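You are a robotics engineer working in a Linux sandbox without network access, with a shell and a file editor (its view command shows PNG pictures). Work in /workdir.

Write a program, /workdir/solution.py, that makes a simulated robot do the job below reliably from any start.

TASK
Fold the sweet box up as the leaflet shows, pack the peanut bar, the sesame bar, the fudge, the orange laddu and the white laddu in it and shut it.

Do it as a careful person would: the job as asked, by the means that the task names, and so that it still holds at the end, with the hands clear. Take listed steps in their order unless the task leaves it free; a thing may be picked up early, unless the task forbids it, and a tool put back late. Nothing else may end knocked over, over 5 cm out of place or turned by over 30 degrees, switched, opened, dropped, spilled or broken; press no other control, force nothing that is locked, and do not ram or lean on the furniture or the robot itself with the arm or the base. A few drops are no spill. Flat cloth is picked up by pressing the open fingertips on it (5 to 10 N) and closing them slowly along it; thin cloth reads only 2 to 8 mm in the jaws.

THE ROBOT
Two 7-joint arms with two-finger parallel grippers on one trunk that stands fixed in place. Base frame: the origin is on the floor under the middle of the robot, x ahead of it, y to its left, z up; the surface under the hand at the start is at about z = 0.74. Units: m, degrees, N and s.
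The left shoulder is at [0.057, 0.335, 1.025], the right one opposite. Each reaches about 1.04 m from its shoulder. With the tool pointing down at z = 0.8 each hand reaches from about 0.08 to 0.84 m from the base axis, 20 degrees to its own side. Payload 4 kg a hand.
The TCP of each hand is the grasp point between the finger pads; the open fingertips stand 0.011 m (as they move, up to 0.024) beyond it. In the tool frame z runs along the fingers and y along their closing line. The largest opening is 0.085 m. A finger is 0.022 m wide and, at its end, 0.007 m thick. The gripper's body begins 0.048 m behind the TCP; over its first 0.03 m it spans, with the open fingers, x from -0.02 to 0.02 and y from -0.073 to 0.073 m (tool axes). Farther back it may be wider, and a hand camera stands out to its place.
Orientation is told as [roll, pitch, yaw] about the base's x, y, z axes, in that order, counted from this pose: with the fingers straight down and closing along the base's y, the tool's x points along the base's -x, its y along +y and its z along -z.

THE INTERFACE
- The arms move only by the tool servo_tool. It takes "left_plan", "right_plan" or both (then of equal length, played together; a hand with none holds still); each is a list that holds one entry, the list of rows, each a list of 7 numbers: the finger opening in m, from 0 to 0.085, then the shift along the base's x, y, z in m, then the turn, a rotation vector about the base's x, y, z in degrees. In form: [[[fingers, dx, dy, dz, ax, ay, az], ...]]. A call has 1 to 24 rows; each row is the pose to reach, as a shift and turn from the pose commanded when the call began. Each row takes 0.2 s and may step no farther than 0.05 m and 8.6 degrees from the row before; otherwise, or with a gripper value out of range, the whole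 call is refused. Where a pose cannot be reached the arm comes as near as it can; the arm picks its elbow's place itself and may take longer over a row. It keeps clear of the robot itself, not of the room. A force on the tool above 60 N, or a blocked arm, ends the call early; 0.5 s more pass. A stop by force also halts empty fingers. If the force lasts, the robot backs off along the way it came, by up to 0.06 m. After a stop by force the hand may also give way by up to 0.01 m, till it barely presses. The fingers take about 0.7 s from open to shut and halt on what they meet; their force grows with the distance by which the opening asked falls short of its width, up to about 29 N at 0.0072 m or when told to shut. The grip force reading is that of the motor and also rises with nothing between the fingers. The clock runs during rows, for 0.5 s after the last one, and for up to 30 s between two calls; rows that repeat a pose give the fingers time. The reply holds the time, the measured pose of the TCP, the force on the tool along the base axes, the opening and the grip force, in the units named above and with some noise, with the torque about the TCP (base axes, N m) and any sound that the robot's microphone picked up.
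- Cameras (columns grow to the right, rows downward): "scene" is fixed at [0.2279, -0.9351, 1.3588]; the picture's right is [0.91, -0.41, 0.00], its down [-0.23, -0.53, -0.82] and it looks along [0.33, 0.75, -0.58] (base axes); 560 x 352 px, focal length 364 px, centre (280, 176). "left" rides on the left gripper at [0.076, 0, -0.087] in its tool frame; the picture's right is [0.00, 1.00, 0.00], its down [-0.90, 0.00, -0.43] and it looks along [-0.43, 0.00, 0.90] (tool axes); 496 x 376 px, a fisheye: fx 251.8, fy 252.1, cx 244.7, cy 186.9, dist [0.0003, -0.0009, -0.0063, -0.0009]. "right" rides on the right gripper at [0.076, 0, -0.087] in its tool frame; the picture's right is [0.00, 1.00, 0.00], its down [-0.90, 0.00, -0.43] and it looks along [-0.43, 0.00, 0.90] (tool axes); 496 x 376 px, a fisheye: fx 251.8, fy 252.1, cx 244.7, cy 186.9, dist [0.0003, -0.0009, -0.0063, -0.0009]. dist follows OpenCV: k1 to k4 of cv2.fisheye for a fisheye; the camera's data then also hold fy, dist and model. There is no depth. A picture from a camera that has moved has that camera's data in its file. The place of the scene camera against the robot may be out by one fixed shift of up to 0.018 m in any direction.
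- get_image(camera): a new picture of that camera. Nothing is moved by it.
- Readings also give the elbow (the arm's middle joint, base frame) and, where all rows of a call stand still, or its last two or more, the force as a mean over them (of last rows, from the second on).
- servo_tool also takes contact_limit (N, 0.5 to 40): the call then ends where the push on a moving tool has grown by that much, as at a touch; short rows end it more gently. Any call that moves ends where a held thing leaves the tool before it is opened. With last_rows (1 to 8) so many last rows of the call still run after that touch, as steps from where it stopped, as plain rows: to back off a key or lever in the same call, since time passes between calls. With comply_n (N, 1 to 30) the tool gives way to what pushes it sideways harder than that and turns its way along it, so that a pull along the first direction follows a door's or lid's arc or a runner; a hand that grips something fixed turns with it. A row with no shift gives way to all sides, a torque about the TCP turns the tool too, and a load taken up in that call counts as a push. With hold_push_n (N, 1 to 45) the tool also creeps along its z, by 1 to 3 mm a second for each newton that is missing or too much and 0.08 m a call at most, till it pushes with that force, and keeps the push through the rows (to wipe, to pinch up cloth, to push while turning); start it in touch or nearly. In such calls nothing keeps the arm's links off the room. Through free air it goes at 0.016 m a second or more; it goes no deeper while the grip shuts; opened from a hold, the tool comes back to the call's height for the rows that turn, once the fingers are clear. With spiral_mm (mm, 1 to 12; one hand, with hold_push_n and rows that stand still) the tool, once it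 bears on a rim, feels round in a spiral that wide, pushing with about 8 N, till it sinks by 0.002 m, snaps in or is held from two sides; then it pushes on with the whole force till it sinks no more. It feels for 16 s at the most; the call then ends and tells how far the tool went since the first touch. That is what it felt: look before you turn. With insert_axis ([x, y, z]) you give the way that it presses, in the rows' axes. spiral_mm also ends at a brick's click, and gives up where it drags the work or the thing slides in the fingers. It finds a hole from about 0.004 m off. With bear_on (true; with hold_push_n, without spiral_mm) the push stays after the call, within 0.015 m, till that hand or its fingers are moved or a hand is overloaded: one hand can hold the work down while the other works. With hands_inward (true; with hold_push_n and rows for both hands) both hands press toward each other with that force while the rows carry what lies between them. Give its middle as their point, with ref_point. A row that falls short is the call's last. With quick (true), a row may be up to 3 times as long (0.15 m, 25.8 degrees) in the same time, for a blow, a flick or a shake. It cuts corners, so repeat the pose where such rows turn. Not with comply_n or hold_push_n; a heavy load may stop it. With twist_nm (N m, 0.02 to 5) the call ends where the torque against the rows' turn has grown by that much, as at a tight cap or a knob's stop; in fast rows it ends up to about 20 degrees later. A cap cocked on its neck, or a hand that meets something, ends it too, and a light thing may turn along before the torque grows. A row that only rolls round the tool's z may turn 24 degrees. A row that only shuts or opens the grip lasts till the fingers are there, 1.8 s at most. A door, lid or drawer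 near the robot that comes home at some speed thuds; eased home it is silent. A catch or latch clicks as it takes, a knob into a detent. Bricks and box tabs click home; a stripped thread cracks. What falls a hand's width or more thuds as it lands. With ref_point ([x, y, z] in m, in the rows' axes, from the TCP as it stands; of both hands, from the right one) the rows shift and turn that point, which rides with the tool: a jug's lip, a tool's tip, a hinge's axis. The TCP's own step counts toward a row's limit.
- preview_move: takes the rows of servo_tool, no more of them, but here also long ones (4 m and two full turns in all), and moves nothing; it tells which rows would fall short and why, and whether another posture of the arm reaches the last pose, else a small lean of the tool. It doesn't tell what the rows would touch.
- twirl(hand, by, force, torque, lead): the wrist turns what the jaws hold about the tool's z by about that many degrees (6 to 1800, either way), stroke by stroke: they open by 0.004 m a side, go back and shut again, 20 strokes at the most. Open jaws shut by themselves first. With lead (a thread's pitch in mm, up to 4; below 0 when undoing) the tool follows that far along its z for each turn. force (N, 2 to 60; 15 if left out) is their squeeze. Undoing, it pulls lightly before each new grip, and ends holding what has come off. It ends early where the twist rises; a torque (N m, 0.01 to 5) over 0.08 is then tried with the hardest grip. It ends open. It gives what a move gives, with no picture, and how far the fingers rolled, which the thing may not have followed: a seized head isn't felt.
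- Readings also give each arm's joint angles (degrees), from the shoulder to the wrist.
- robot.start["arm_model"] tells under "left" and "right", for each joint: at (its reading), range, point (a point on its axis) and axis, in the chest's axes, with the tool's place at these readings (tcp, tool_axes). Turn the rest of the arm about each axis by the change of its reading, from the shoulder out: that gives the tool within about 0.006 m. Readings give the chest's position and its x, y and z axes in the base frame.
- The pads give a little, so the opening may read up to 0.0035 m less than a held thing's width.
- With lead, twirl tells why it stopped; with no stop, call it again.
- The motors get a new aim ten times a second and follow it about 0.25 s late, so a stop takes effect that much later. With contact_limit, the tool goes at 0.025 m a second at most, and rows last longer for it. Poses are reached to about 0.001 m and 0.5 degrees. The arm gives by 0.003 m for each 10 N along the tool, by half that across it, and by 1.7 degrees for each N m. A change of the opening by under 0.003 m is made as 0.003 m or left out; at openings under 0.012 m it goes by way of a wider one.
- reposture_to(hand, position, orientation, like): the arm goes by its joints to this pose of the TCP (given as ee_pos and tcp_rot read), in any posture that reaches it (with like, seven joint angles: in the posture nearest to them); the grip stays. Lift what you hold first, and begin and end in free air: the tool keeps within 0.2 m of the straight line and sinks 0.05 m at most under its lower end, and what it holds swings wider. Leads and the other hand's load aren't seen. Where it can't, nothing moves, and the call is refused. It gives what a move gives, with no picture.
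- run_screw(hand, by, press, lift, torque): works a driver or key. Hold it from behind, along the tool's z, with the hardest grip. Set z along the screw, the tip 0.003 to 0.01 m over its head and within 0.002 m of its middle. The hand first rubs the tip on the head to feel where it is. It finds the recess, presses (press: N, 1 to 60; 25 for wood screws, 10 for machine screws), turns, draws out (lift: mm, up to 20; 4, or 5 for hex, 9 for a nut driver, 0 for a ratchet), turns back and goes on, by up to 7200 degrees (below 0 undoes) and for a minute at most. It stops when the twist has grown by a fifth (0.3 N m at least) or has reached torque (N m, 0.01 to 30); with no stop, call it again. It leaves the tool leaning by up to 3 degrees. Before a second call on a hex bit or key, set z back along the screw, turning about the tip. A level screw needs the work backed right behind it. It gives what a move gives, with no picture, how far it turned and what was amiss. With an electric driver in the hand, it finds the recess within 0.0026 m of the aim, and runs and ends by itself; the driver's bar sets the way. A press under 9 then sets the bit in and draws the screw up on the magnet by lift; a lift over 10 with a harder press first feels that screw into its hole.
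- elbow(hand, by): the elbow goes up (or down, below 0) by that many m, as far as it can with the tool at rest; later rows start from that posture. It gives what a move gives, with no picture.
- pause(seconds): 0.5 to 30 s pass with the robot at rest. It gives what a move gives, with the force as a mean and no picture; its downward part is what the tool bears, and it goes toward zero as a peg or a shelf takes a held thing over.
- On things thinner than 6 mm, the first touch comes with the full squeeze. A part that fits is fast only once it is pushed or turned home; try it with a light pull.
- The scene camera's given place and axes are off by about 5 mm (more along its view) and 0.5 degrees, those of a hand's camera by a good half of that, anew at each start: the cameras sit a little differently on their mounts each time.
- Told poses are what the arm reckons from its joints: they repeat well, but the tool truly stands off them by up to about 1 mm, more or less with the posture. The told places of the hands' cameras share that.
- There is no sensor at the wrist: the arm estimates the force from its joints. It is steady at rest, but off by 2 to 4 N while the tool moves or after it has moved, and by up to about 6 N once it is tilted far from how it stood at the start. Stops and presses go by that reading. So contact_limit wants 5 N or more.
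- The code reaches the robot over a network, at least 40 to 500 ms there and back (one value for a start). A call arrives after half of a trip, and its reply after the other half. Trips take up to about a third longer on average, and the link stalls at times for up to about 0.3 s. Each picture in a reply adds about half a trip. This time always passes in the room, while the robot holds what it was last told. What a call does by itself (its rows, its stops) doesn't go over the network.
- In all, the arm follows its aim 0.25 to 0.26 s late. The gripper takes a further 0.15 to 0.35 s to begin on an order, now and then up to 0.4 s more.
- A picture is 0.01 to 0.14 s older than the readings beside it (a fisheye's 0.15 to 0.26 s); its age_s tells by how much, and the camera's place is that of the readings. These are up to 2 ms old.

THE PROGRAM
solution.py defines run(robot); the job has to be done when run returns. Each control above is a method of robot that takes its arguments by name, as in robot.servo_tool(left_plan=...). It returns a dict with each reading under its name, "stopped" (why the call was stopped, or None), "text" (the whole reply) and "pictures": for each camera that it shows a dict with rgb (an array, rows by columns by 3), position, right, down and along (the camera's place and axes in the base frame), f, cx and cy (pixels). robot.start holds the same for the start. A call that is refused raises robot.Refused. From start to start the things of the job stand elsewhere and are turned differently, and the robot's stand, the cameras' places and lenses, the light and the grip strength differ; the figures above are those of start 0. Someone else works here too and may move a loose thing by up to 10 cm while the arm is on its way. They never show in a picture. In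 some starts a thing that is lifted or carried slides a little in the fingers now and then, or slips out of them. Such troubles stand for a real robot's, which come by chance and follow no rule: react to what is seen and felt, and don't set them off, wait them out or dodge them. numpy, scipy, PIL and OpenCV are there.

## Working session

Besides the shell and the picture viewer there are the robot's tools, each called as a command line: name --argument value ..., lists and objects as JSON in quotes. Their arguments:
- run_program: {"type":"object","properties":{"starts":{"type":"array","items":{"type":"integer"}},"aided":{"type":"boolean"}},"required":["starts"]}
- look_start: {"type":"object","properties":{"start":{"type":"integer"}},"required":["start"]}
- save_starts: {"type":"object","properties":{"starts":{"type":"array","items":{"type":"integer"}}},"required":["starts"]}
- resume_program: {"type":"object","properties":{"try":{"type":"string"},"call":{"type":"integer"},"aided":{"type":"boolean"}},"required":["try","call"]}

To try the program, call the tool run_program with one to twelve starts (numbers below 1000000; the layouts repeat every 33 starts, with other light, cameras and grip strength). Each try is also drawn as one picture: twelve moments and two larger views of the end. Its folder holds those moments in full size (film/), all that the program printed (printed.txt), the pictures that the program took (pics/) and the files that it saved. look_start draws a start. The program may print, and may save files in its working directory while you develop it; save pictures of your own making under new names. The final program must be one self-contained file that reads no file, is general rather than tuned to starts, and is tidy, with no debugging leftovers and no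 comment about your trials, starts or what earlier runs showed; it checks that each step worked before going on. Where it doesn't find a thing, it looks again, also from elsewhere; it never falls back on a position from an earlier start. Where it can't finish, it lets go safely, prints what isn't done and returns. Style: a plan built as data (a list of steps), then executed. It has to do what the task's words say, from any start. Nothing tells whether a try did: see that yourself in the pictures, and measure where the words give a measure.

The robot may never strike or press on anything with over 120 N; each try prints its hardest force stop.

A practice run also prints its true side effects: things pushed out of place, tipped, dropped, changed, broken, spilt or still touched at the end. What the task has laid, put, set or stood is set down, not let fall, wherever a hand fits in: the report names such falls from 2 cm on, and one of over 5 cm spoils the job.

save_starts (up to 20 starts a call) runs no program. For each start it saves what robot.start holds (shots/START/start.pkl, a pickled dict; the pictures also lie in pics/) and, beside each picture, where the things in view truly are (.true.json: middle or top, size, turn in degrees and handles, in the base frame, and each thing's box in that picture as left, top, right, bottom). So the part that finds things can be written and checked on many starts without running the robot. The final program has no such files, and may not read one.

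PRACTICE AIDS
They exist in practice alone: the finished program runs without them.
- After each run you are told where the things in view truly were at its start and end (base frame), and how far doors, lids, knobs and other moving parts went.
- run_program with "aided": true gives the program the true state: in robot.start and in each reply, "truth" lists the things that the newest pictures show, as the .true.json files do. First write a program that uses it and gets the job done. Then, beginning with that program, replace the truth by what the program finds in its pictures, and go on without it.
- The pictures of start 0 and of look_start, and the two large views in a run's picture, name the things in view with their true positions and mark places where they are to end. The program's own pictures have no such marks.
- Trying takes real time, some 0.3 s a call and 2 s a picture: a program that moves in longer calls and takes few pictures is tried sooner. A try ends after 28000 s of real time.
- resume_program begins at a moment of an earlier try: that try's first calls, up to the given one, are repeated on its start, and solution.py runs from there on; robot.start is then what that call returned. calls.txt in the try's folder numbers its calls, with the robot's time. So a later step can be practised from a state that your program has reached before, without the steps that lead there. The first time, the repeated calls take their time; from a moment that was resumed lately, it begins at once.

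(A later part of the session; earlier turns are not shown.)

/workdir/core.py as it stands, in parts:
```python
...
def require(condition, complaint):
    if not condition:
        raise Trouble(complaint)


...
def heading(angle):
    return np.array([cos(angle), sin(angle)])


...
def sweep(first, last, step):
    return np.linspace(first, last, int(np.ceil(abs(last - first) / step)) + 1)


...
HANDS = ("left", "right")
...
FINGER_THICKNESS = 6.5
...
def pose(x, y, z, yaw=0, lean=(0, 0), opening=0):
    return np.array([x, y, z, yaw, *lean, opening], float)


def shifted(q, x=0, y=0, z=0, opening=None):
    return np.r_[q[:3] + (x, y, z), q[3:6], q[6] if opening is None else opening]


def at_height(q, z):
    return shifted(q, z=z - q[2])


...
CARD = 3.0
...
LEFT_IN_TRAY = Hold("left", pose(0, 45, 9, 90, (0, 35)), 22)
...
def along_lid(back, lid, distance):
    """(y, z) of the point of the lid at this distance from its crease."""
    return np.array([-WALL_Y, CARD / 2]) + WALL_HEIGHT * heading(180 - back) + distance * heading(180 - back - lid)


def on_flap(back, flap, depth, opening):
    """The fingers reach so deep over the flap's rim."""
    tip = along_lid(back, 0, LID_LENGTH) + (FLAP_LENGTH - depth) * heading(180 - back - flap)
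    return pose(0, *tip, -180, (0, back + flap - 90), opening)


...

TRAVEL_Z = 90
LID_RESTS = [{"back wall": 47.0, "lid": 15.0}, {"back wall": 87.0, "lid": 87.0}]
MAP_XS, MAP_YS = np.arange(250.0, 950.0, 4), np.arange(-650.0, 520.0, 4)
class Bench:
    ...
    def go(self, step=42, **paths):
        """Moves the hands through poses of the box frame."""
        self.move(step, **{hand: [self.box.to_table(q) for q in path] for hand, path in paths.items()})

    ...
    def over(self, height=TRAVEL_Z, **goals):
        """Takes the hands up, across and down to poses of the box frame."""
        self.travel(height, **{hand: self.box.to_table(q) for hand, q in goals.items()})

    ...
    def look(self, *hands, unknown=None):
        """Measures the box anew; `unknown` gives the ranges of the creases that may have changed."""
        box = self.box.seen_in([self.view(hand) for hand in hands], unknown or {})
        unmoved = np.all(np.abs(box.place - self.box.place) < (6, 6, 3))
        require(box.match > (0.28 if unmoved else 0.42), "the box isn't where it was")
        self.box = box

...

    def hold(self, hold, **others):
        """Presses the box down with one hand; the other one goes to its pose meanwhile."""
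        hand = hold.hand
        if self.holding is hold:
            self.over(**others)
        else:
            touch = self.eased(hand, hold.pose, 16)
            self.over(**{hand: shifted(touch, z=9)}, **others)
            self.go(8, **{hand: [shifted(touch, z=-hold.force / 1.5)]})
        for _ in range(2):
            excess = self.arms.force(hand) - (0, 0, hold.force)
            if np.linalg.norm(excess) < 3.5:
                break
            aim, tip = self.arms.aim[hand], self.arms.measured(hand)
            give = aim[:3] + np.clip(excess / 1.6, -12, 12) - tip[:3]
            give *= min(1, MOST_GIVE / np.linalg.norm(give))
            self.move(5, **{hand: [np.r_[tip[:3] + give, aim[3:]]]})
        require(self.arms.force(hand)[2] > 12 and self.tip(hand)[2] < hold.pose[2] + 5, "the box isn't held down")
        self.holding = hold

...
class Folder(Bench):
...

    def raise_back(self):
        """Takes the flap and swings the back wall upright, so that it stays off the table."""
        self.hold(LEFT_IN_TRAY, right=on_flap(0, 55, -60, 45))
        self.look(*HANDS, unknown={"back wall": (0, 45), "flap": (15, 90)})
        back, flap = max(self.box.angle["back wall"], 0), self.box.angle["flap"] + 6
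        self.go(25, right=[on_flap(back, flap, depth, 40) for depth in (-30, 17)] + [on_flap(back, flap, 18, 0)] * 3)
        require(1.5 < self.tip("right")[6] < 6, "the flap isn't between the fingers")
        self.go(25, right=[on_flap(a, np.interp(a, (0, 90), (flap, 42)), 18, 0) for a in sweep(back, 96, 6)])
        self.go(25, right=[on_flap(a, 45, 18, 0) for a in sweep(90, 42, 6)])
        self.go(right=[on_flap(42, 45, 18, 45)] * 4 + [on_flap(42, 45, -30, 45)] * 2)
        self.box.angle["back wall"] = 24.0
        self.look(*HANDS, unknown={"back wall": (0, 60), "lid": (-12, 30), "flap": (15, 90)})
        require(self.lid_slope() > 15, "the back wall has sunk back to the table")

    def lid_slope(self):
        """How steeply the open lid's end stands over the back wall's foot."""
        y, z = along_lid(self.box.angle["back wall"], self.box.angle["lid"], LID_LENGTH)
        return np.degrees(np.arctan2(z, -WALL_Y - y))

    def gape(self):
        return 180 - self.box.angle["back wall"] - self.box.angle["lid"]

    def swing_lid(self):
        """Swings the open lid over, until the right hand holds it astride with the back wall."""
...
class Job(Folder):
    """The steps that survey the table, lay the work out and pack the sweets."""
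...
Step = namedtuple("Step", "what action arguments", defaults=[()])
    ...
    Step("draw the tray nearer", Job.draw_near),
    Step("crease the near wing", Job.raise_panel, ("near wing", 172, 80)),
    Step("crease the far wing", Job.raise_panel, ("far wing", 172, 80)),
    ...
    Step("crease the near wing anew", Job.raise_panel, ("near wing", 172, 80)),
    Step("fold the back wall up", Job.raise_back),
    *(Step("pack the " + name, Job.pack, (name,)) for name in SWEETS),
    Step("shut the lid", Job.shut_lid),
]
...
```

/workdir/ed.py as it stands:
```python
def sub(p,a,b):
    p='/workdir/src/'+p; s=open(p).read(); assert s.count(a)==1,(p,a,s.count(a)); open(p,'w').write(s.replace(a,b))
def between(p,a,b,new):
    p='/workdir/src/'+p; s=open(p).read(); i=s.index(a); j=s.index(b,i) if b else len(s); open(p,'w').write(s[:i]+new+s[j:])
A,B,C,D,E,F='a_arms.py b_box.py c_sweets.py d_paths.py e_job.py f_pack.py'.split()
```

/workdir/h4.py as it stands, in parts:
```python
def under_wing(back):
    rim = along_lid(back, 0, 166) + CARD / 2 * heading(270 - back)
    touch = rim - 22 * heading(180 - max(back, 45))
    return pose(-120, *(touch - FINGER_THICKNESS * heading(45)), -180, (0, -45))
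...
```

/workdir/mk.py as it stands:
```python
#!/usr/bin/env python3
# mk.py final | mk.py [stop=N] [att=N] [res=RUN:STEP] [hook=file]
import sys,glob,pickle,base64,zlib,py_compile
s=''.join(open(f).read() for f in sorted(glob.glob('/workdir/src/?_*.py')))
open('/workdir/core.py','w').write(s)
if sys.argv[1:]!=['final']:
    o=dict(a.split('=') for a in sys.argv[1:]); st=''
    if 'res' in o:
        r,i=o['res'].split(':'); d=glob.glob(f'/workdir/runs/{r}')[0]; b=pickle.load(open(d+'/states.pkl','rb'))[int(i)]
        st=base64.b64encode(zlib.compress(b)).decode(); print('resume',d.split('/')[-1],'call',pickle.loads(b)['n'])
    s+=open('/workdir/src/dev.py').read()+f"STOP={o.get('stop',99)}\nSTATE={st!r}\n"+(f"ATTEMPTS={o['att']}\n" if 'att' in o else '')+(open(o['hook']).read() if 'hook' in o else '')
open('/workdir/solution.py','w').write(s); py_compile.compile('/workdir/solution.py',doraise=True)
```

View /workdir/tmp/m.png

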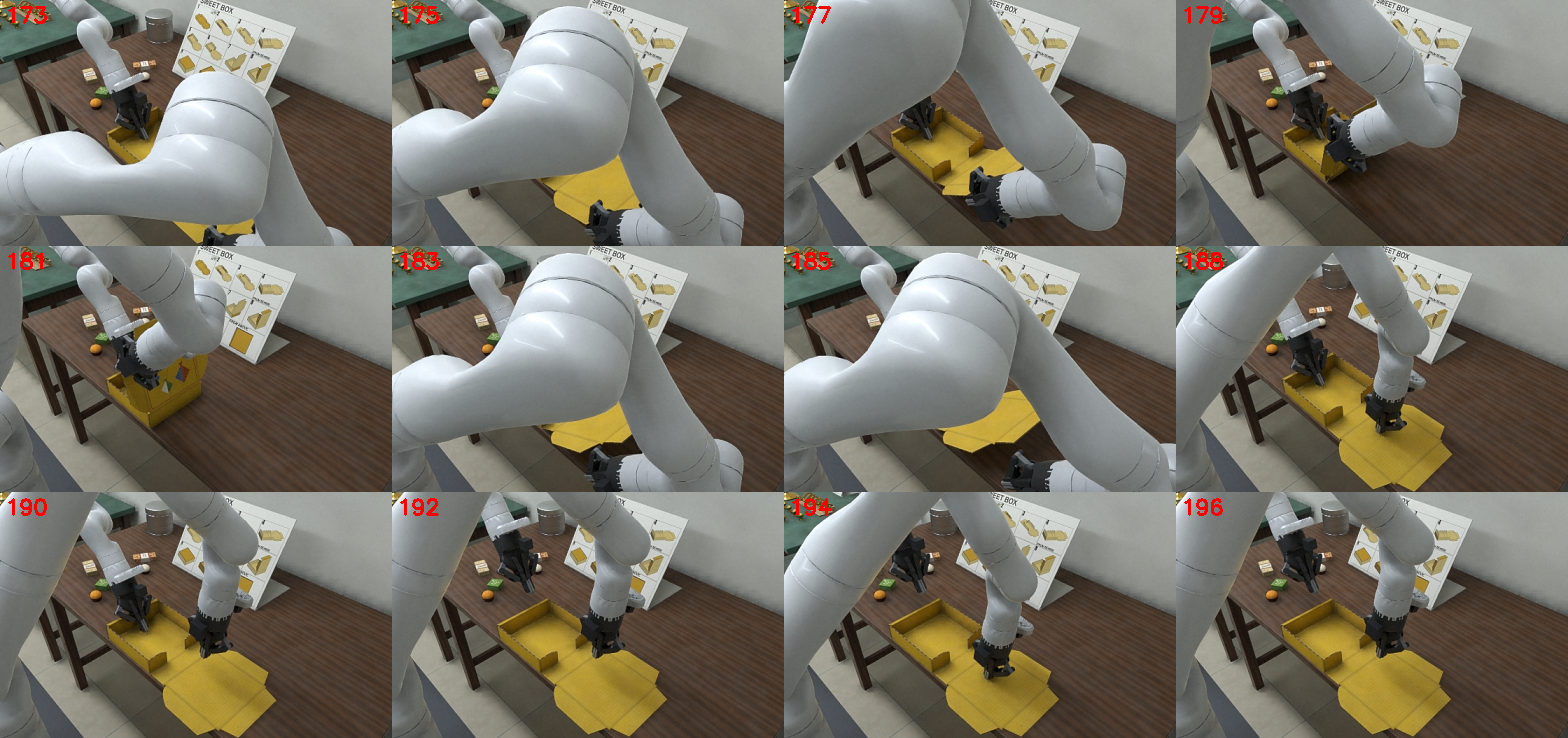

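```bash
cd /workdir && python3 - <<'E'
from ed import *
sub(D,'''def on_flap(back, flap, depth, opening):''','''def under_wing(x, back):
    """The shut fingers reach under the end of the flat near wing."""
    rim = along_lid(back, 0, 166) + CARD / 2 * heading(270 - back)
    touch = rim - 22 * heading(180 - max(back, 45))
    return pose(x, *(touch - FINGER_THICKNESS * heading(45)), -180, (0, -45))


def on_flap(back, flap, depth, opening):''')
sub(E,'''TRAVEL_Z = 90
''','''TRAVEL_Z, OVER_LID_Z = 90, 170
''')
sub(E,'''    def hold(self, hold, **others):''','''    def hold(self, hold, height=TRAVEL_Z, **others):''')
sub(E,'''            self.over(**others)
''','''            self.over(height, **others)
''')
sub(E,'''            self.over(**{hand: shifted(touch, z=9)}, **others)''','''            self.over(height, **{hand: shifted(touch, z=9)}, **others)''')
sub(E,'''    def raise_back(self):
        """Takes the flap and swings the back wall upright, so that it stays off the table."""
''','''    def raise_back(self):
        """Swings the back wall upright by the wing that hangs over the table's edge, and lets it spring back."""
        self.hold(LEFT_IN_TRAY, OVER_LID_Z, right=shifted(under_wing(-120, 0), y=-70, z=58))
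        self.look(*HANDS, unknown={"back wall": (0, 45)})
        x = min(-120, self.table_edge - self.box.place[0] - 22)
        self.go(20, right=[shifted(under_wing(x, 0), y=-12)] * 2 + [under_wing(x, a) for a in sweep(0, 103, 5)])
        self.go(25, right=[under_wing(x, a) for a in sweep(103, 15, 6)] + [shifted(under_wing(x, 15), y=-70, z=50)] * 2)
        self.box.angle["back wall"] = 29.0
        self.look(*HANDS, unknown={"back wall": (0, 45)})
        require(self.lid_slope() > 15, "the back wall stays flat")

    def rest_lid(self):
        """Lays the lid on the table, which backs it while its wings and flap are creased."""
        touch = pose(0, -200, -3, -180, (0, -10))
        self.hold(LEFT_IN_TRAY, OVER_LID_Z, right=at_height(touch, TRAVEL_Z))
        self.go(15, right=[touch] * 6 + [at_height(touch, TRAVEL_Z)] * 2)
        self.box.angle.update({"back wall": 0.0, "lid": 0.0})
        self.look(*HANDS, unknown={"back wall": (0, 45)})
        require(self.lid_slope() < 6, "the lid doesn't rest on the table")

    def lift_lid(self):
        """Takes the flap and swings the back wall upright again, so that the lid stays off the table."""
''')
sub(F,'''    Step("crease the near wing", Job''','''    Step("fold the back wall up", Job.raise_back),
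    Step("rest the lid on the table", Job.rest_lid),
    Step("crease the near wing", Job''')
sub(F,'''    Step("fold the back wall up", Job.raise_back),
    *(''','''    Step("lift the lid off the table", Job.lift_lid),
    *(''')
E
./mk.py && awk 'length>120' core.py; cat dry.py | head -60; timeout 500 python3 dry.py 2>&1 | tail -60
```

```text
import core,sys,pickle,numpy as np
from core import *
wrist_turns=lambda hand,q:abs(abs(q[3] - bearing(q[:3] - SHOULDER[hand])) - 155) < 147
core.require=lambda *a:None
class R: start=pickle.load(open('shots/0/start.pkl','rb')); Refused=KeyError
W={}
def cone(h,q):
    z=tool_axes(q)[:,2]; w=tcp_of(q)-310*z-SHOULDER[h]; d=np.linalg.norm(w)
    return np.degrees(np.arccos(z@w/d)-np.arccos(min(1,(314**2+d*d-421**2)/(628*d))))
def move(a,paths,step=42,carrying=False,**o):
    f=sys._getframe(1)
    while f.f_code.co_name in ('move','go','travel','over'): f=f.f_back
    k=(cur,(x,y) if len(sys.argv)>1 else '',f"{f.f_code.co_name}:{f.f_lineno-f.f_code.co_firstlineno}"); rows=a.rows(paths,step); T[0]+=len(rows)*.2+.9
    w=W.setdefault(k,dict(gap=99,Lmin=999,Lmax=0,Rmin=999,Rmax=0,Lcone=99,Rcone=99,Lturn=0,Rturn=0,Lsh=99,Rsh=99))
    for r in rows:
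        w['gap']=min(w['gap'],gap_between(**{**a.aim,**r}))
        for h,q in r.items():
            H=h[0].upper(); s=stretch(h,q); w[H+'min']=min(w[H+'min'],s); w[H+'max']=max(w[H+'max'],s); w[H+'cone']=min(w[H+'cone'],cone(h,q)); w[H+'sh']=min(w[H+'sh'],shoulder_bend(h,q)); w[H+'turn']|=not wrist_turns(h,q)
    a.aim.update(rows[-1])
Arms.move=move
for x,y,ahead in eval(sys.argv[1]) if len(sys.argv)>1 else ((478,-200,40),(482,-240,-10),(530,-260,-10),(585,-200,40),(595,-215,-10)):
    j=Job(R); T=[0]; j.arms.measured=lambda h,o=None:j.arms.aim[h]; j.arms.force=lambda h:np.array([0,0,23.])
    def look(*h,unknown=None):
        for n in unknown or ():
            if n in EDGES and j.box.angle[n]==0: j.box.angle[n]=38 if 'front' in n else 15
            if 'ear' in n and j.box.angle[n]==0: j.box.angle[n]=-38
    j.look=look; j.box.place=np.array([x,y,0.]); j.work_place=j.box.place.copy(); j.table_edge=x-108; j.sweets={'fudge':np.array([x,ahead+22,0.])}; j.arms.clicks=2
    j.arms.aim={'left':j.box.to_table(pose(0,60,90,112,(-12,30))),'right':j.box.to_table(pose(0,-230,90,-225))}
    for i,s in list(enumerate(PLAN))[4:]:
        cur=i
        if 'pack' not in s.what and 'check' not in s.what: s.action(j,*s.arguments)
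print('time',T)
for k,w in W.items():
    bad={a:round(b) for a,b in w.items() if (a=='gap' and b<9) or ('min' in a and b<262) or ('max' in a and b>720) or ('turn' in a and b) or ('sh' in a and b<12) or ('cone' in a and b<12)}
    if bad: print(*k,*[f'{a}={b}' for a,b in bad.items()])
time [386.79999999999995]
4  hold:7 Lcone=11
4  fold_up:12 Rcone=1
4  fold_up:13 Rcone=2
5  prise:20 Lcone=11
5  prise:23 Lcone=11
9  roll_over:13 Lmax=721
9  roll_in:9 Lmax=722
9  roll_in:19 Rcone=8
9  roll_in:21 Lmax=727
10  seat_tabs:3 Lmax=727
13  draw_near:2 Lmax=727
13  draw_near:7 Lmax=721
16  fold_up:12 Rcone=7
16  fold_up:13 Rcone=8
26  feel_along:2 gap=9
```

run_program --starts '[89,90,91,92,93,94]' --aided true

```text
start 89: the program ran to its end; ended at 749 s after 425 calls; force stops 0; side effects: none; picture: runs/077_start89/film.png
truly, at the start (base frame, m): sweet box middle [0.66, -0.255, 0.741], turned 152.0 degrees; peanut bar middle [0.747, 0.037, 0.75], turned -31.0 degrees; sweet box inside top [0.659, -0.257, 0.743], turned 152.0 degrees; sesame bar middle [0.76, 0.195, 0.75], turned -120.0 degrees; fudge middle [0.532, -0.028, 0.751], turned -119.0 degrees; orange laddu middle [0.657, 0.158, 0.756], turned -72.0 degrees; white laddu middle [0.66, 0.021, 0.756], turned -109.0 degrees; sweet box right back ear middle [0.5, -0.309, 0.741], turned to 0.0 degrees (shut 90.0, open 0.0); sweet box right side middle [0.556, -0.201, 0.741], turned to 0.0 degrees (shut 90.0, open 0.0); sweet box right lid wing middle [0.452, -0.42, 0.741], turned to 0.0 degrees (shut 90.0, open 0.0); sweet box back wall middle [0.603, -0.364, 0.741], turned to -0.0 degrees (shut 90.0, open 0.0); sweet box lid middle [0.549, -0.467, 0.741], turned to 0.0 degrees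 (shut 90.0, open 0.0); sweet box right front ear middle [0.613, -0.093, 0.741], turned to -0.0 degrees (shut 90.0, open 0.0); sweet box left back ear middle [0.707, -0.418, 0.741], turned to 0.0 degrees (shut 90.0, open 0.0); sweet box lid flap middle [0.496, -0.567, 0.741], turned to 0.0 degrees (shut 90.0, open 0.0); sweet box front wall middle [0.717, -0.147, 0.741], turned to -0.0 degrees (shut 90.0, open 0.0)
truly, at the end (base frame, m): sweet box inside top [0.562, -0.105, 0.743], turned 177.0 degrees; sweet box wall top middle [0.566, -0.01, 0.793], turned to 87.9 degrees (shut 90.0, open 0.0); sweet box front wall middle [0.566, -0.007, 0.767], turned to 89.4 degrees (shut 90.0, open 0.0); sweet box inner wall middle [0.566, -0.014, 0.768], turned to 91.2 degrees (shut 90.0, open 0.0); sweet box lid flap middle [0.566, -0.019, 0.768], turned to 86.4 degrees (shut 90.0, open 0.0); sweet box back wall middle [0.557, -0.201, 0.767], turned to 87.6 degrees (shut 90.0, open 0.0); sweet box lid middle [0.561, -0.111, 0.791], turned to 93.3 degrees (shut 90.0, open 0.0); sweet box right lid wing middle [0.475, -0.104, 0.771], turned to 91.3 degrees (shut 90.0, open 0.0); sweet box right side middle [0.47, -0.099, 0.767], turned to 89.4 degrees (shut 90.0, open 0.0); sweet box left lid wing middle [0.649, -0.112, 0.771], turned to 89.0 degrees (shut 90.0, open 0.0); sweet box left side middle [0.653, -0.108, 0.767], turned to 89.4 degrees (shut 90.0, open 0.0)
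truly, parts that move: sweet box right back ear turns from 90 (shut) to 0 (open) degrees: 0 at the start, -78.9 to 172 on the way, 89.4 at the end; sweet box right side turns from 90 (shut) to 0 (open) degrees: 0 at the start, 0 to 161.5 on the way, 89.4 at the end; sweet box right lid wing turns from 90 (shut) to 0 (open) degrees: 0 at the start, 0 to 172 on the way, 91.3 at the end; sweet box back wall turns from 90 (shut) to 0 (open) degrees: -0 at the start, -1.2 to 90.5 on the way, 87.6 at the end; sweet box lid turns from 90 (shut) to 0 (open) degrees: 0 at the start, -1.2 to 93.3 on the way, 93.3 at the end; sweet box right front ear turns from 90 (shut) to 0 (open) degrees: -0 at the start, -78.9 to 133.4 on the way, 89.6 at the end; sweet box left back ear turns from 90 (shut) to 0 (open) degrees: 0 at the start, -71.9 to 172 on the way, 89.4 at the end; sweet box lid flap turns from 90 (shut) to 0 (open) degrees: 0 at the start, 0 to 113.4 on the way, 86.4 at the end

start 90: the program ran to its end; ended at 597 s after 359 calls; force stops 0; side effects: none; picture: runs/077_start90/film.png
truly, at the start (base frame, m): sweet box middle [0.647, -0.104, 0.741], turned -153.0 degrees; peanut bar middle [0.57, 0.208, 0.75], turned 105.0 degrees; sweet box inside top [0.648, -0.105, 0.743], turned -153.0 degrees; sesame bar middle [0.524, 0.118, 0.75], turned -106.0 degrees; fudge middle [0.552, 0.305, 0.751], turned 145.0 degrees; orange laddu middle [0.721, 0.168, 0.756], turned -2.0 degrees; white laddu middle [0.681, 0.273, 0.756], turned 124.0 degrees; sweet box right front ear middle [0.487, -0.048, 0.741], turned to -0.0 degrees (shut 90.0, open 0.0); sweet box right side middle [0.543, -0.157, 0.741], turned to 0.0 degrees (shut 90.0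, open 0.0); sweet box inner wall middle [0.566, 0.056, 0.741], turned to 0.0 degrees (shut 90.0, open 0.0); sweet box wall top middle [0.579, 0.031, 0.741], turned to -0.0 degrees (shut 90.0, open 0.0); sweet box front wall middle [0.592, 0.005, 0.741], turned to -0.0 degrees (shut 90.0, open 0.0); sweet box right back ear middle [0.598, -0.265, 0.741], turned to 0.0 degrees (shut 90.0, open 0.0); sweet box left front ear middle [0.696, 0.059, 0.741], turned to -0.0 degrees (shut 90.0, open 0.0)
truly, at the end (base frame, m): sweet box inside top [0.565, -0.108, 0.743], turned 179.0 degrees; sweet box wall top middle [0.566, -0.013, 0.793], turned to 88.1 degrees (shut 90.0, open 0.0); sweet box front wall middle [0.566, -0.01, 0.767], turned to 89.4 degrees (shut 90.0, open 0.0); sweet box inner wall middle [0.566, -0.017, 0.768], turned to 91.1 degrees (shut 90.0, open 0.0); sweet box lid flap middle [0.566, -0.022, 0.768], turned to 86.4 degrees (shut 90.0, open 0.0); sweet box back wall middle [0.563, -0.204, 0.767], turned to 87.6 degrees (shut 90.0, open 0.0); sweet box lid middle [0.564, -0.114, 0.791], turned to 93.3 degrees (shut 90.0, open 0.0); sweet box right lid wing middle [0.477, -0.109, 0.771], turned to 89.4 degrees (shut 90.0, open 0.0); sweet box right side middle [0.473, -0.105, 0.767], turned to 89.4 degrees (shut 90.0, open 0.0); sweet box left lid wing middle [0.652, -0.112, 0.771], turned to 89.0 degrees (shut 90.0, open 0.0); sweet box left side middle [0.656, -0.109, 0.767], turned to 89.4 degrees (shut 90.0, open 0.0); leaflet middle [0.983, -0.04, 0.873], turned -77.0 degrees
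truly, parts that move: sweet box right front ear turns from 90 (shut) to 0 (open) degrees: -0 at the start, -78.9 to 133.8 on the way, 89.6 at the end; sweet box right side turns from 90 (shut) to 0 (open) degrees: 0 at the start, 0 to 161.5 on the way, 89.4 at the end; sweet box inner wall turns from 90 (shut) to 0 (open) degrees: 0 at the start, 0 to 120.6 on the way, 91.1 at the end; sweet box wall top turns from 90 (shut) to 0 (open) degrees: -0 at the start, -0 to 90.7 on the way, 88.1 at the end; sweet box front wall turns from 90 (shut) to 0 (open) degrees: -0 at the start, -0.1 to 92 on the way, 89.4 at the end; sweet box right back ear turns from 90 (shut) to 0 (open) degrees: 0 at the start, -78.9 to 172 on the way, 89.6 at the end; sweet box left front ear turns from 90 (shut) to 0 (open) degrees: -0 at the start, -75.1 to 131.6 on the way, 89.6 at the end; sweet box right lid wing turns from 90 (shut) to 0 (open) degrees: 0 at the start, 0 to 166.5 on the way, 89.4 at the end

start 91: the program ran to its end; ended at 830 s after 458 calls; force stops 0; side effects: fudge was let fall 5 cm into its place; picture: runs/077_start91/film.png
truly, at the start (base frame, m): sweet box middle [0.649, -0.227, 0.741], turned -180.0 degrees; peanut bar middle [0.791, 0.273, 0.75], turned 2.0 degrees; sweet box inside top [0.649, -0.228, 0.743], turned -180.0 degrees; sesame bar middle [0.796, 0.085, 0.75], turned 179.0 degrees; fudge middle [0.968, 0.068, 0.751], turned -98.0 degrees; orange laddu middle [0.728, 0.105, 0.756], turned -65.0 degrees; white laddu middle [0.714, 0.24, 0.756], turned 57.0 degrees; sweet box right side middle [0.532, -0.227, 0.741], turned to 0.0 degrees (shut 90.0, open 0.0); sweet box right front ear middle [0.531, -0.105,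 0.741], turned to -0.0 degrees (shut 90.0, open 0.0); sweet box front wall middle [0.648, -0.104, 0.741], turned to -0.0 degrees (shut 90.0, open 0.0); sweet box right back ear middle [0.533, -0.349, 0.741], turned to 0.0 degrees (shut 90.0, open 0.0); sweet box wall top middle [0.648, -0.075, 0.741], turned to -0.0 degrees (shut 90.0, open 0.0); sweet box inner wall middle [0.648, -0.047, 0.741], turned to 0.0 degrees (shut 90.0, open 0.0); sweet box back wall middle [0.65, -0.349, 0.741], turned to -0.0 degrees (shut 90.0, open 0.0); sweet box left side middle [0.766, -0.226, 0.741], turned to 0.0 degrees (shut 90.0, open 0.0); sweet box left front ear middle [0.765, -0.103, 0.741], turned to -0.0 degrees (shut 90.0, open 0.0)
truly, at the end (base frame, m): sweet box middle [0.583, -0.084, 0.741], turned 180.0 degrees; peanut bar middle [0.613, -0.122, 0.753], turned -1.0 degrees; sweet box inside top [0.583, -0.086, 0.743], turned 180.0 degrees; sesame bar middle [0.553, -0.119, 0.753], turned 179.0 degrees; fudge middle [0.637, -0.02, 0.754], turned -176.0 degrees; orange laddu middle [0.728, 0.105, 0.756], turned -65.0 degrees; white laddu middle [0.714, 0.24, 0.756], turned 57.0 degrees; sweet box lid flap middle [0.581, -0.392, 0.874], turned to 43.6 degrees (shut 90.0, open 0.0); sweet box right lid wing middle [0.495, -0.298, 0.829], turned to 91.1 degrees (shut 90.0, open 0.0); sweet box left lid wing middle [0.669, -0.3, 0.829], turned to 90.1 degrees (shut 90.0, open 0.0); sweet box lid middle [0.582, -0.306, 0.81], turned to 0.7 degrees (shut 90.0, open 0.0); sweet box wall top middle [0.584, 0.01, 0.793], turned to 88.4 degrees (shut 90.0, open 0.0); sweet box right side middle [0.491, -0.083, 0.767], turned to 89.2 degrees (shut 90.0, open 0.0); sweet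 box inner wall middle [0.584, 0.006, 0.768], turned to 90.8 degrees (shut 90.0, open 0.0); sweet box front wall middle [0.584, 0.013, 0.767], turned to 89.4 degrees (shut 90.0, open 0.0); sweet box left front ear middle [0.646, 0.009, 0.767], turned to 89.6 degrees (shut 90.0, open 0.0)
truly, parts that move: sweet box right side turns from 90 (shut) to 0 (open) degrees: 0 at the start, 0 to 161.4 on the way, 89.2 at the end; sweet box right front ear turns from 90 (shut) to 0 (open) degrees: -0 at the start, -78.9 to 133.9 on the way, 89.6 at the end; sweet box front wall turns from 90 (shut) to 0 (open) degrees: -0 at the start, -0 to 92 on the way, 89.4 at the end; sweet box right back ear turns from 90 (shut) to 0 (open) degrees: 0 at the start, -78.9 to 172 on the way, 89.4 at the end; sweet box wall top turns from 90 (shut) to 0 (open) degrees: -0 at the start, -0 to 91.1 on the way, 88.4 at the end; sweet box inner wall turns from 90 (shut) to 0 (open) degrees: 0 at the start, 0 to 120.8 on the way, 90.8 at the end; sweet box back wall turns from 90 (shut) to 0 (open) degrees: -0 at the start, -1.2 to 28.3 on the way, 28.2 at the end; sweet box left side turns from 90 (shut) to 0 (open) degrees: 0 at the start, 0 to 159.9 on the way, 89.1 at the end

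start 92: the program ran to its end; ended at 625 s after 384 calls; force stops 0; side effects: none; picture: runs/077_start92/film.png
truly, at the start (base frame, m): sweet box middle [0.584, -0.167, 0.741], turned -178.0 degrees; peanut bar middle [0.784, 0.134, 0.75], turned 159.0 degrees; sweet box inside top [0.584, -0.169, 0.743], turned -178.0 degrees; sesame bar middle [0.768, 0.013, 0.75], turned -95.0 degrees; fudge middle [0.479, 0.092, 0.751], turned -108.0 degrees; orange laddu middle [0.628, 0.31, 0.756], turned 68.0 degrees; white laddu middle [0.589, 0.217, 0.756], turned -34.0 degrees; sweet box right side middle [0.466, -0.172, 0.741], turned to 0.0 degrees (shut 90.0, open 0.0); sweet box right front ear middle [0.462, -0.049, 0.741], turned to -0.0 degrees (shut 90.0, open 0.0); sweet box right back ear middle [0.472, -0.293, 0.741], turned to 0.0 degrees (shut 90.0, open 0.0); sweet box front wall middle [0.579, -0.045, 0.741], turned to -0.0 degrees (shut 90.0, open 0.0); sweet box wall top middle [0.577, -0.016, 0.741], turned to -0.0 degrees (shut 90.0, open 0.0); sweet box inner wall middle [0.576, 0.012, 0.741], turned to 0.0 degrees (shut 90.0, open 0.0); sweet box back wall middle [0.589, -0.289, 0.741], turned to -0.0 degrees (shut 90.0, open 0.0); sweet box left side middle [0.701, -0.162, 0.741], turned to 0.0 degrees (shut 90.0, open 0.0); sweet box right lid wing middle [0.486, -0.414, 0.741], turned to 0.0 degrees (shut 90.0, open 0.0)
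truly, at the end (base frame, m): sweet box inside top [0.518, -0.158, 0.743], turned 180.0 degrees; sweet box wall top middle [0.518, -0.063, 0.793], turned to 89.4 degrees (shut 90.0, open 0.0); sweet box front wall middle [0.518, -0.06, 0.767], turned to 89.4 degrees (shut 90.0, open 0.0); sweet box inner wall middle [0.518, -0.067, 0.767], turned to 89.8 degrees (shut 90.0, open 0.0); sweet box lid flap middle [0.518, -0.071, 0.768], turned to 86.2 degrees (shut 90.0, open 0.0); sweet box back wall middle [0.517, -0.254, 0.767], turned to 87.6 degrees (shut 90.0, open 0.0); sweet box lid middle [0.518, -0.164, 0.791], turned to 93.5 degrees (shut 90.0, open 0.0); sweet box right lid wing middle [0.43, -0.16, 0.77], turned to 89.8 degrees (shut 90.0, open 0.0); sweet box right side middle [0.426, -0.156, 0.767], turned to 89.4 degrees (shut 90.0, open 0.0); sweet box left lid wing middle [0.605, -0.161, 0.77], turned to 89.3 degrees (shut 90.0, open 0.0); sweet box left side middle [0.609, -0.157, 0.767], turned to 89.4 degrees (shut 90.0, open 0.0)
truly, parts that move: sweet box right side turns from 90 (shut) to 0 (open) degrees: 0 at the start, 0 to 161.6 on the way, 89.4 at the end; sweet box right front ear turns from 90 (shut) to 0 (open) degrees: -0 at the start, -78.9 to 132.1 on the way, 89.6 at the end; sweet box right back ear turns from 90 (shut) to 0 (open) degrees: 0 at the start, -78.9 to 172 on the way, 89.5 at the end; sweet box front wall turns from 90 (shut) to 0 (open) degrees: -0 at the start, -0 to 91.8 on the way, 89.4 at the end; sweet box wall top turns from 90 (shut) to 0 (open) degrees: -0 at the start, -0 to 92.2 on the way, 89.4 at the end; sweet box inner wall turns from 90 (shut) to 0 (open) degrees: 0 at the start, 0 to 121.2 on the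 way, 89.8 at the end; sweet box back wall turns from 90 (shut) to 0 (open) degrees: -0 at the start, -1.2 to 90.5 on the way, 87.6 at the end; sweet box left side turns from 90 (shut) to 0 (open) degrees: 0 at the start, 0 to 160.9 on the way, 89.4 at the end

start 93: the program ran to its end; ended at 706 s after 424 calls; force stops 0; side effects: none; picture: runs/077_start93/film.png
truly, at the start (base frame, m): sweet box middle [0.573, -0.265, 0.741], turned 179.0 degrees; peanut bar middle [0.648, 0.063, 0.75], turned 45.0 degrees; sweet box inside top [0.573, -0.267, 0.743], turned 179.0 degrees; sesame bar middle [0.775, -0.005, 0.75], turned 148.0 degrees; fudge middle [0.547, 0.063, 0.751], turned 117.0 degrees; orange laddu middle [0.558, 0.239, 0.756], turned 4.0 degrees; white laddu middle [0.826, 0.159, 0.756], turned -86.0 degrees; sweet box back wall middle [0.57, -0.388, 0.741], turned to -0.0 degrees (shut 90.0, open 0.0); sweet box right side middle [0.455, -0.263, 0.741], turned to 0.0 degrees (shut 90.0, open 0.0); sweet box right back ear middle [0.453, -0.385, 0.741], turned to 0.0 degrees (shut 90.0, open 0.0); sweet box left side middle [0.69, -0.268, 0.741], turned to 0.0 degrees (shut 90.0, open 0.0); sweet box front wall middle [0.575, -0.143, 0.741], turned to -0.0 degrees (shut 90.0, open 0.0); sweet box left back ear middle [0.687, -0.39, 0.741], turned to 0.0 degrees (shut 90.0, open 0.0); sweet box right front ear middle [0.458, -0.14, 0.741], turned to -0.0 degrees (shut 90.0, open 0.0); sweet box wall top middle [0.576, -0.114, 0.741], turned to -0.0 degrees (shut 90.0, open 0.0); sweet box left front ear middle [0.692, -0.145, 0.741], turned to -0.0 degrees (shut 90.0, open 0.0)
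truly, at the end (base frame, m): sweet box inside top [0.519, -0.166, 0.743], turned 180.0 degrees; sweet box wall top middle [0.519, -0.071, 0.793], turned to 87.8 degrees (shut 90.0, open 0.0); sweet box front wall middle [0.519, -0.067, 0.767], turned to 89.4 degrees (shut 90.0, open 0.0); sweet box inner wall middle [0.519, -0.075, 0.768], turned to 91.4 degrees (shut 90.0, open 0.0); sweet box lid flap middle [0.519, -0.079, 0.769], turned to 87.3 degrees (shut 90.0, open 0.0); sweet box back wall middle [0.519, -0.262, 0.767], turned to 88.3 degrees (shut 90.0, open 0.0); sweet box lid middle [0.519, -0.171, 0.791], turned to 92.6 degrees (shut 90.0, open 0.0); sweet box right lid wing middle [0.433, -0.167, 0.771], turned to 92.7 degrees (shut 90.0, open 0.0); sweet box right side middle [0.428, -0.164, 0.767], turned to 89.3 degrees (shut 90.0, open 0.0); sweet box left lid wing middle [0.607, -0.168, 0.771], turned to 89.4 degrees (shut 90.0, open 0.0); sweet box left side middle [0.611, -0.164, 0.767], turned to 89.3 degrees (shut 90.0, open 0.0); leaflet middle [0.924, -0.293, 0.873], turned -81.0 degrees
truly, parts that move: sweet box back wall turns from 90 (shut) to 0 (open) degrees: -0 at the start, -0.9 to 90.5 on the way, 88.3 at the end; sweet box right side turns from 90 (shut) to 0 (open) degrees: 0 at the start, 0 to 161.3 on the way, 89.3 at the end; sweet box right back ear turns from 90 (shut) to 0 (open) degrees: 0 at the start, -78.9 to 172 on the way, 89.5 at the end; sweet box left side turns from 90 (shut) to 0 (open) degrees: 0 at the start, 0 to 160.8 on the way, 89.3 at the end; sweet box front wall turns from 90 (shut) to 0 (open) degrees: -0 at the start, -0 to 92.1 on the way, 89.4 at the end; sweet box left back ear turns from 90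 (shut) to 0 (open) degrees: 0 at the start, -76.3 to 172 on the way, 89.5 at the end; sweet box right front ear turns from 90 (shut) to 0 (open) degrees: -0 at the start, -78.9 to 132.3 on the way, 89.6 at the end; sweet box wall top turns from 90 (shut) to 0 (open) degrees: -0 at the start, -0 to 92 on the way, 87.8 at the end

start 94: the program ran to its end; ended at 604 s after 375 calls; force stops 0; side effects: none; picture: runs/077_start94/film.png
truly, at the start (base frame, m): sweet box middle [0.578, -0.043, 0.741], turned -175.0 degrees; peanut bar middle [0.718, 0.148, 0.75], turned 42.0 degrees; sweet box inside top [0.578, -0.045, 0.743], turned -175.0 degrees; sesame bar middle [0.894, 0.159, 0.75], turned -14.0 degrees; fudge middle [0.773, 0.291, 0.751], turned 177.0 degrees; orange laddu middle [0.611, 0.351, 0.756], turned -93.0 degrees; white laddu middle [0.564, 0.218, 0.756], turned 1.0 degrees; sweet box right side middle [0.462, -0.054, 0.741], turned to 0.0 degrees (shut 90.0, open 0.0); sweet box right front ear middle [0.45, 0.068, 0.741], turned to -0.0 degrees (shut 90.0, open 0.0); sweet box inner wall middle [0.561, 0.136, 0.741], turned to 0.0 degrees (shut 90.0, open 0.0); sweet box right back ear middle [0.473, -0.176, 0.741], turned to 0.0 degrees (shut 90.0, open 0.0); sweet box wall top middle [0.564, 0.107, 0.741], turned to -0.0 degrees (shut 90.0, open 0.0); sweet box front wall middle [0.567, 0.078, 0.741], turned to -0.0 degrees (shut 90.0, open 0.0); sweet box back wall middle [0.59, -0.165, 0.741], turned to -0.0 degrees (shut 90.0, open 0.0); sweet box left front ear middle [0.683, 0.09, 0.741], turned to -0.0 degrees (shut 90.0, open 0.0); sweet box right lid wing middle [0.495, -0.295, 0.741], turned to 0.0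 degrees (shut 90.0, open 0.0)
truly, at the end (base frame, m): sweet box inside top [0.518, -0.154, 0.743], turned 179.0 degrees; sweet box wall top middle [0.519, -0.059, 0.793], turned to 87.9 degrees (shut 90.0, open 0.0); sweet box front wall middle [0.519, -0.056, 0.767], turned to 89.4 degrees (shut 90.0, open 0.0); sweet box inner wall middle [0.519, -0.063, 0.768], turned to 91.3 degrees (shut 90.0, open 0.0); sweet box lid flap middle [0.518, -0.067, 0.768], turned to 87.1 degrees (shut 90.0, open 0.0); sweet box back wall middle [0.517, -0.25, 0.767], turned to 88.2 degrees (shut 90.0, open 0.0); sweet box lid middle [0.518, -0.159, 0.791], turned to 92.8 degrees (shut 90.0, open 0.0); sweet box right lid wing middle [0.432, -0.155, 0.771], turned to 94.4 degrees (shut 90.0, open 0.0); sweet box right side middle [0.426, -0.152, 0.767], turned to 89.4 degrees (shut 90.0, open 0.0); sweet box left lid wing middle [0.605, -0.157, 0.771], turned to 89.1 degrees (shut 90.0, open 0.0); sweet box left side middle [0.609, -0.154, 0.767], turned to 89.4 degrees (shut 90.0, open 0.0); leaflet middle [0.913, -0.148, 0.873], turned -104.0 degrees
truly, parts that move: sweet box right side turns from 90 (shut) to 0 (open) degrees: 0 at the start, 0 to 161.4 on the way, 89.4 at the end; sweet box right front ear turns from 90 (shut) to 0 (open) degrees: -0 at the start, -78.9 to 133.8 on the way, 89.6 at the end; sweet box inner wall turns from 90 (shut) to 0 (open) degrees: 0 at the start, 0 to 121 on the way, 91.3 at the end; sweet box right back ear turns from 90 (shut) to 0 (open) degrees: 0 at the start, -78.9 to 172 on the way, 89.5 at the end; sweet box wall top turns from 90 (shut) to 0 (open) degrees: -0 at the start, -0 to 90.7 on the way, 87.9 at the end; sweet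 box front wall turns from 90 (shut) to 0 (open) degrees: -0 at the start, -0 to 91.8 on the way, 89.4 at the end; sweet box back wall turns from 90 (shut) to 0 (open) degrees: -0 at the start, -0.9 to 90.5 on the way, 88.2 at the end; sweet box left front ear turns from 90 (shut) to 0 (open) degrees: -0 at the start, -77.3 to 133.6 on the way, 89.6 at the end
```

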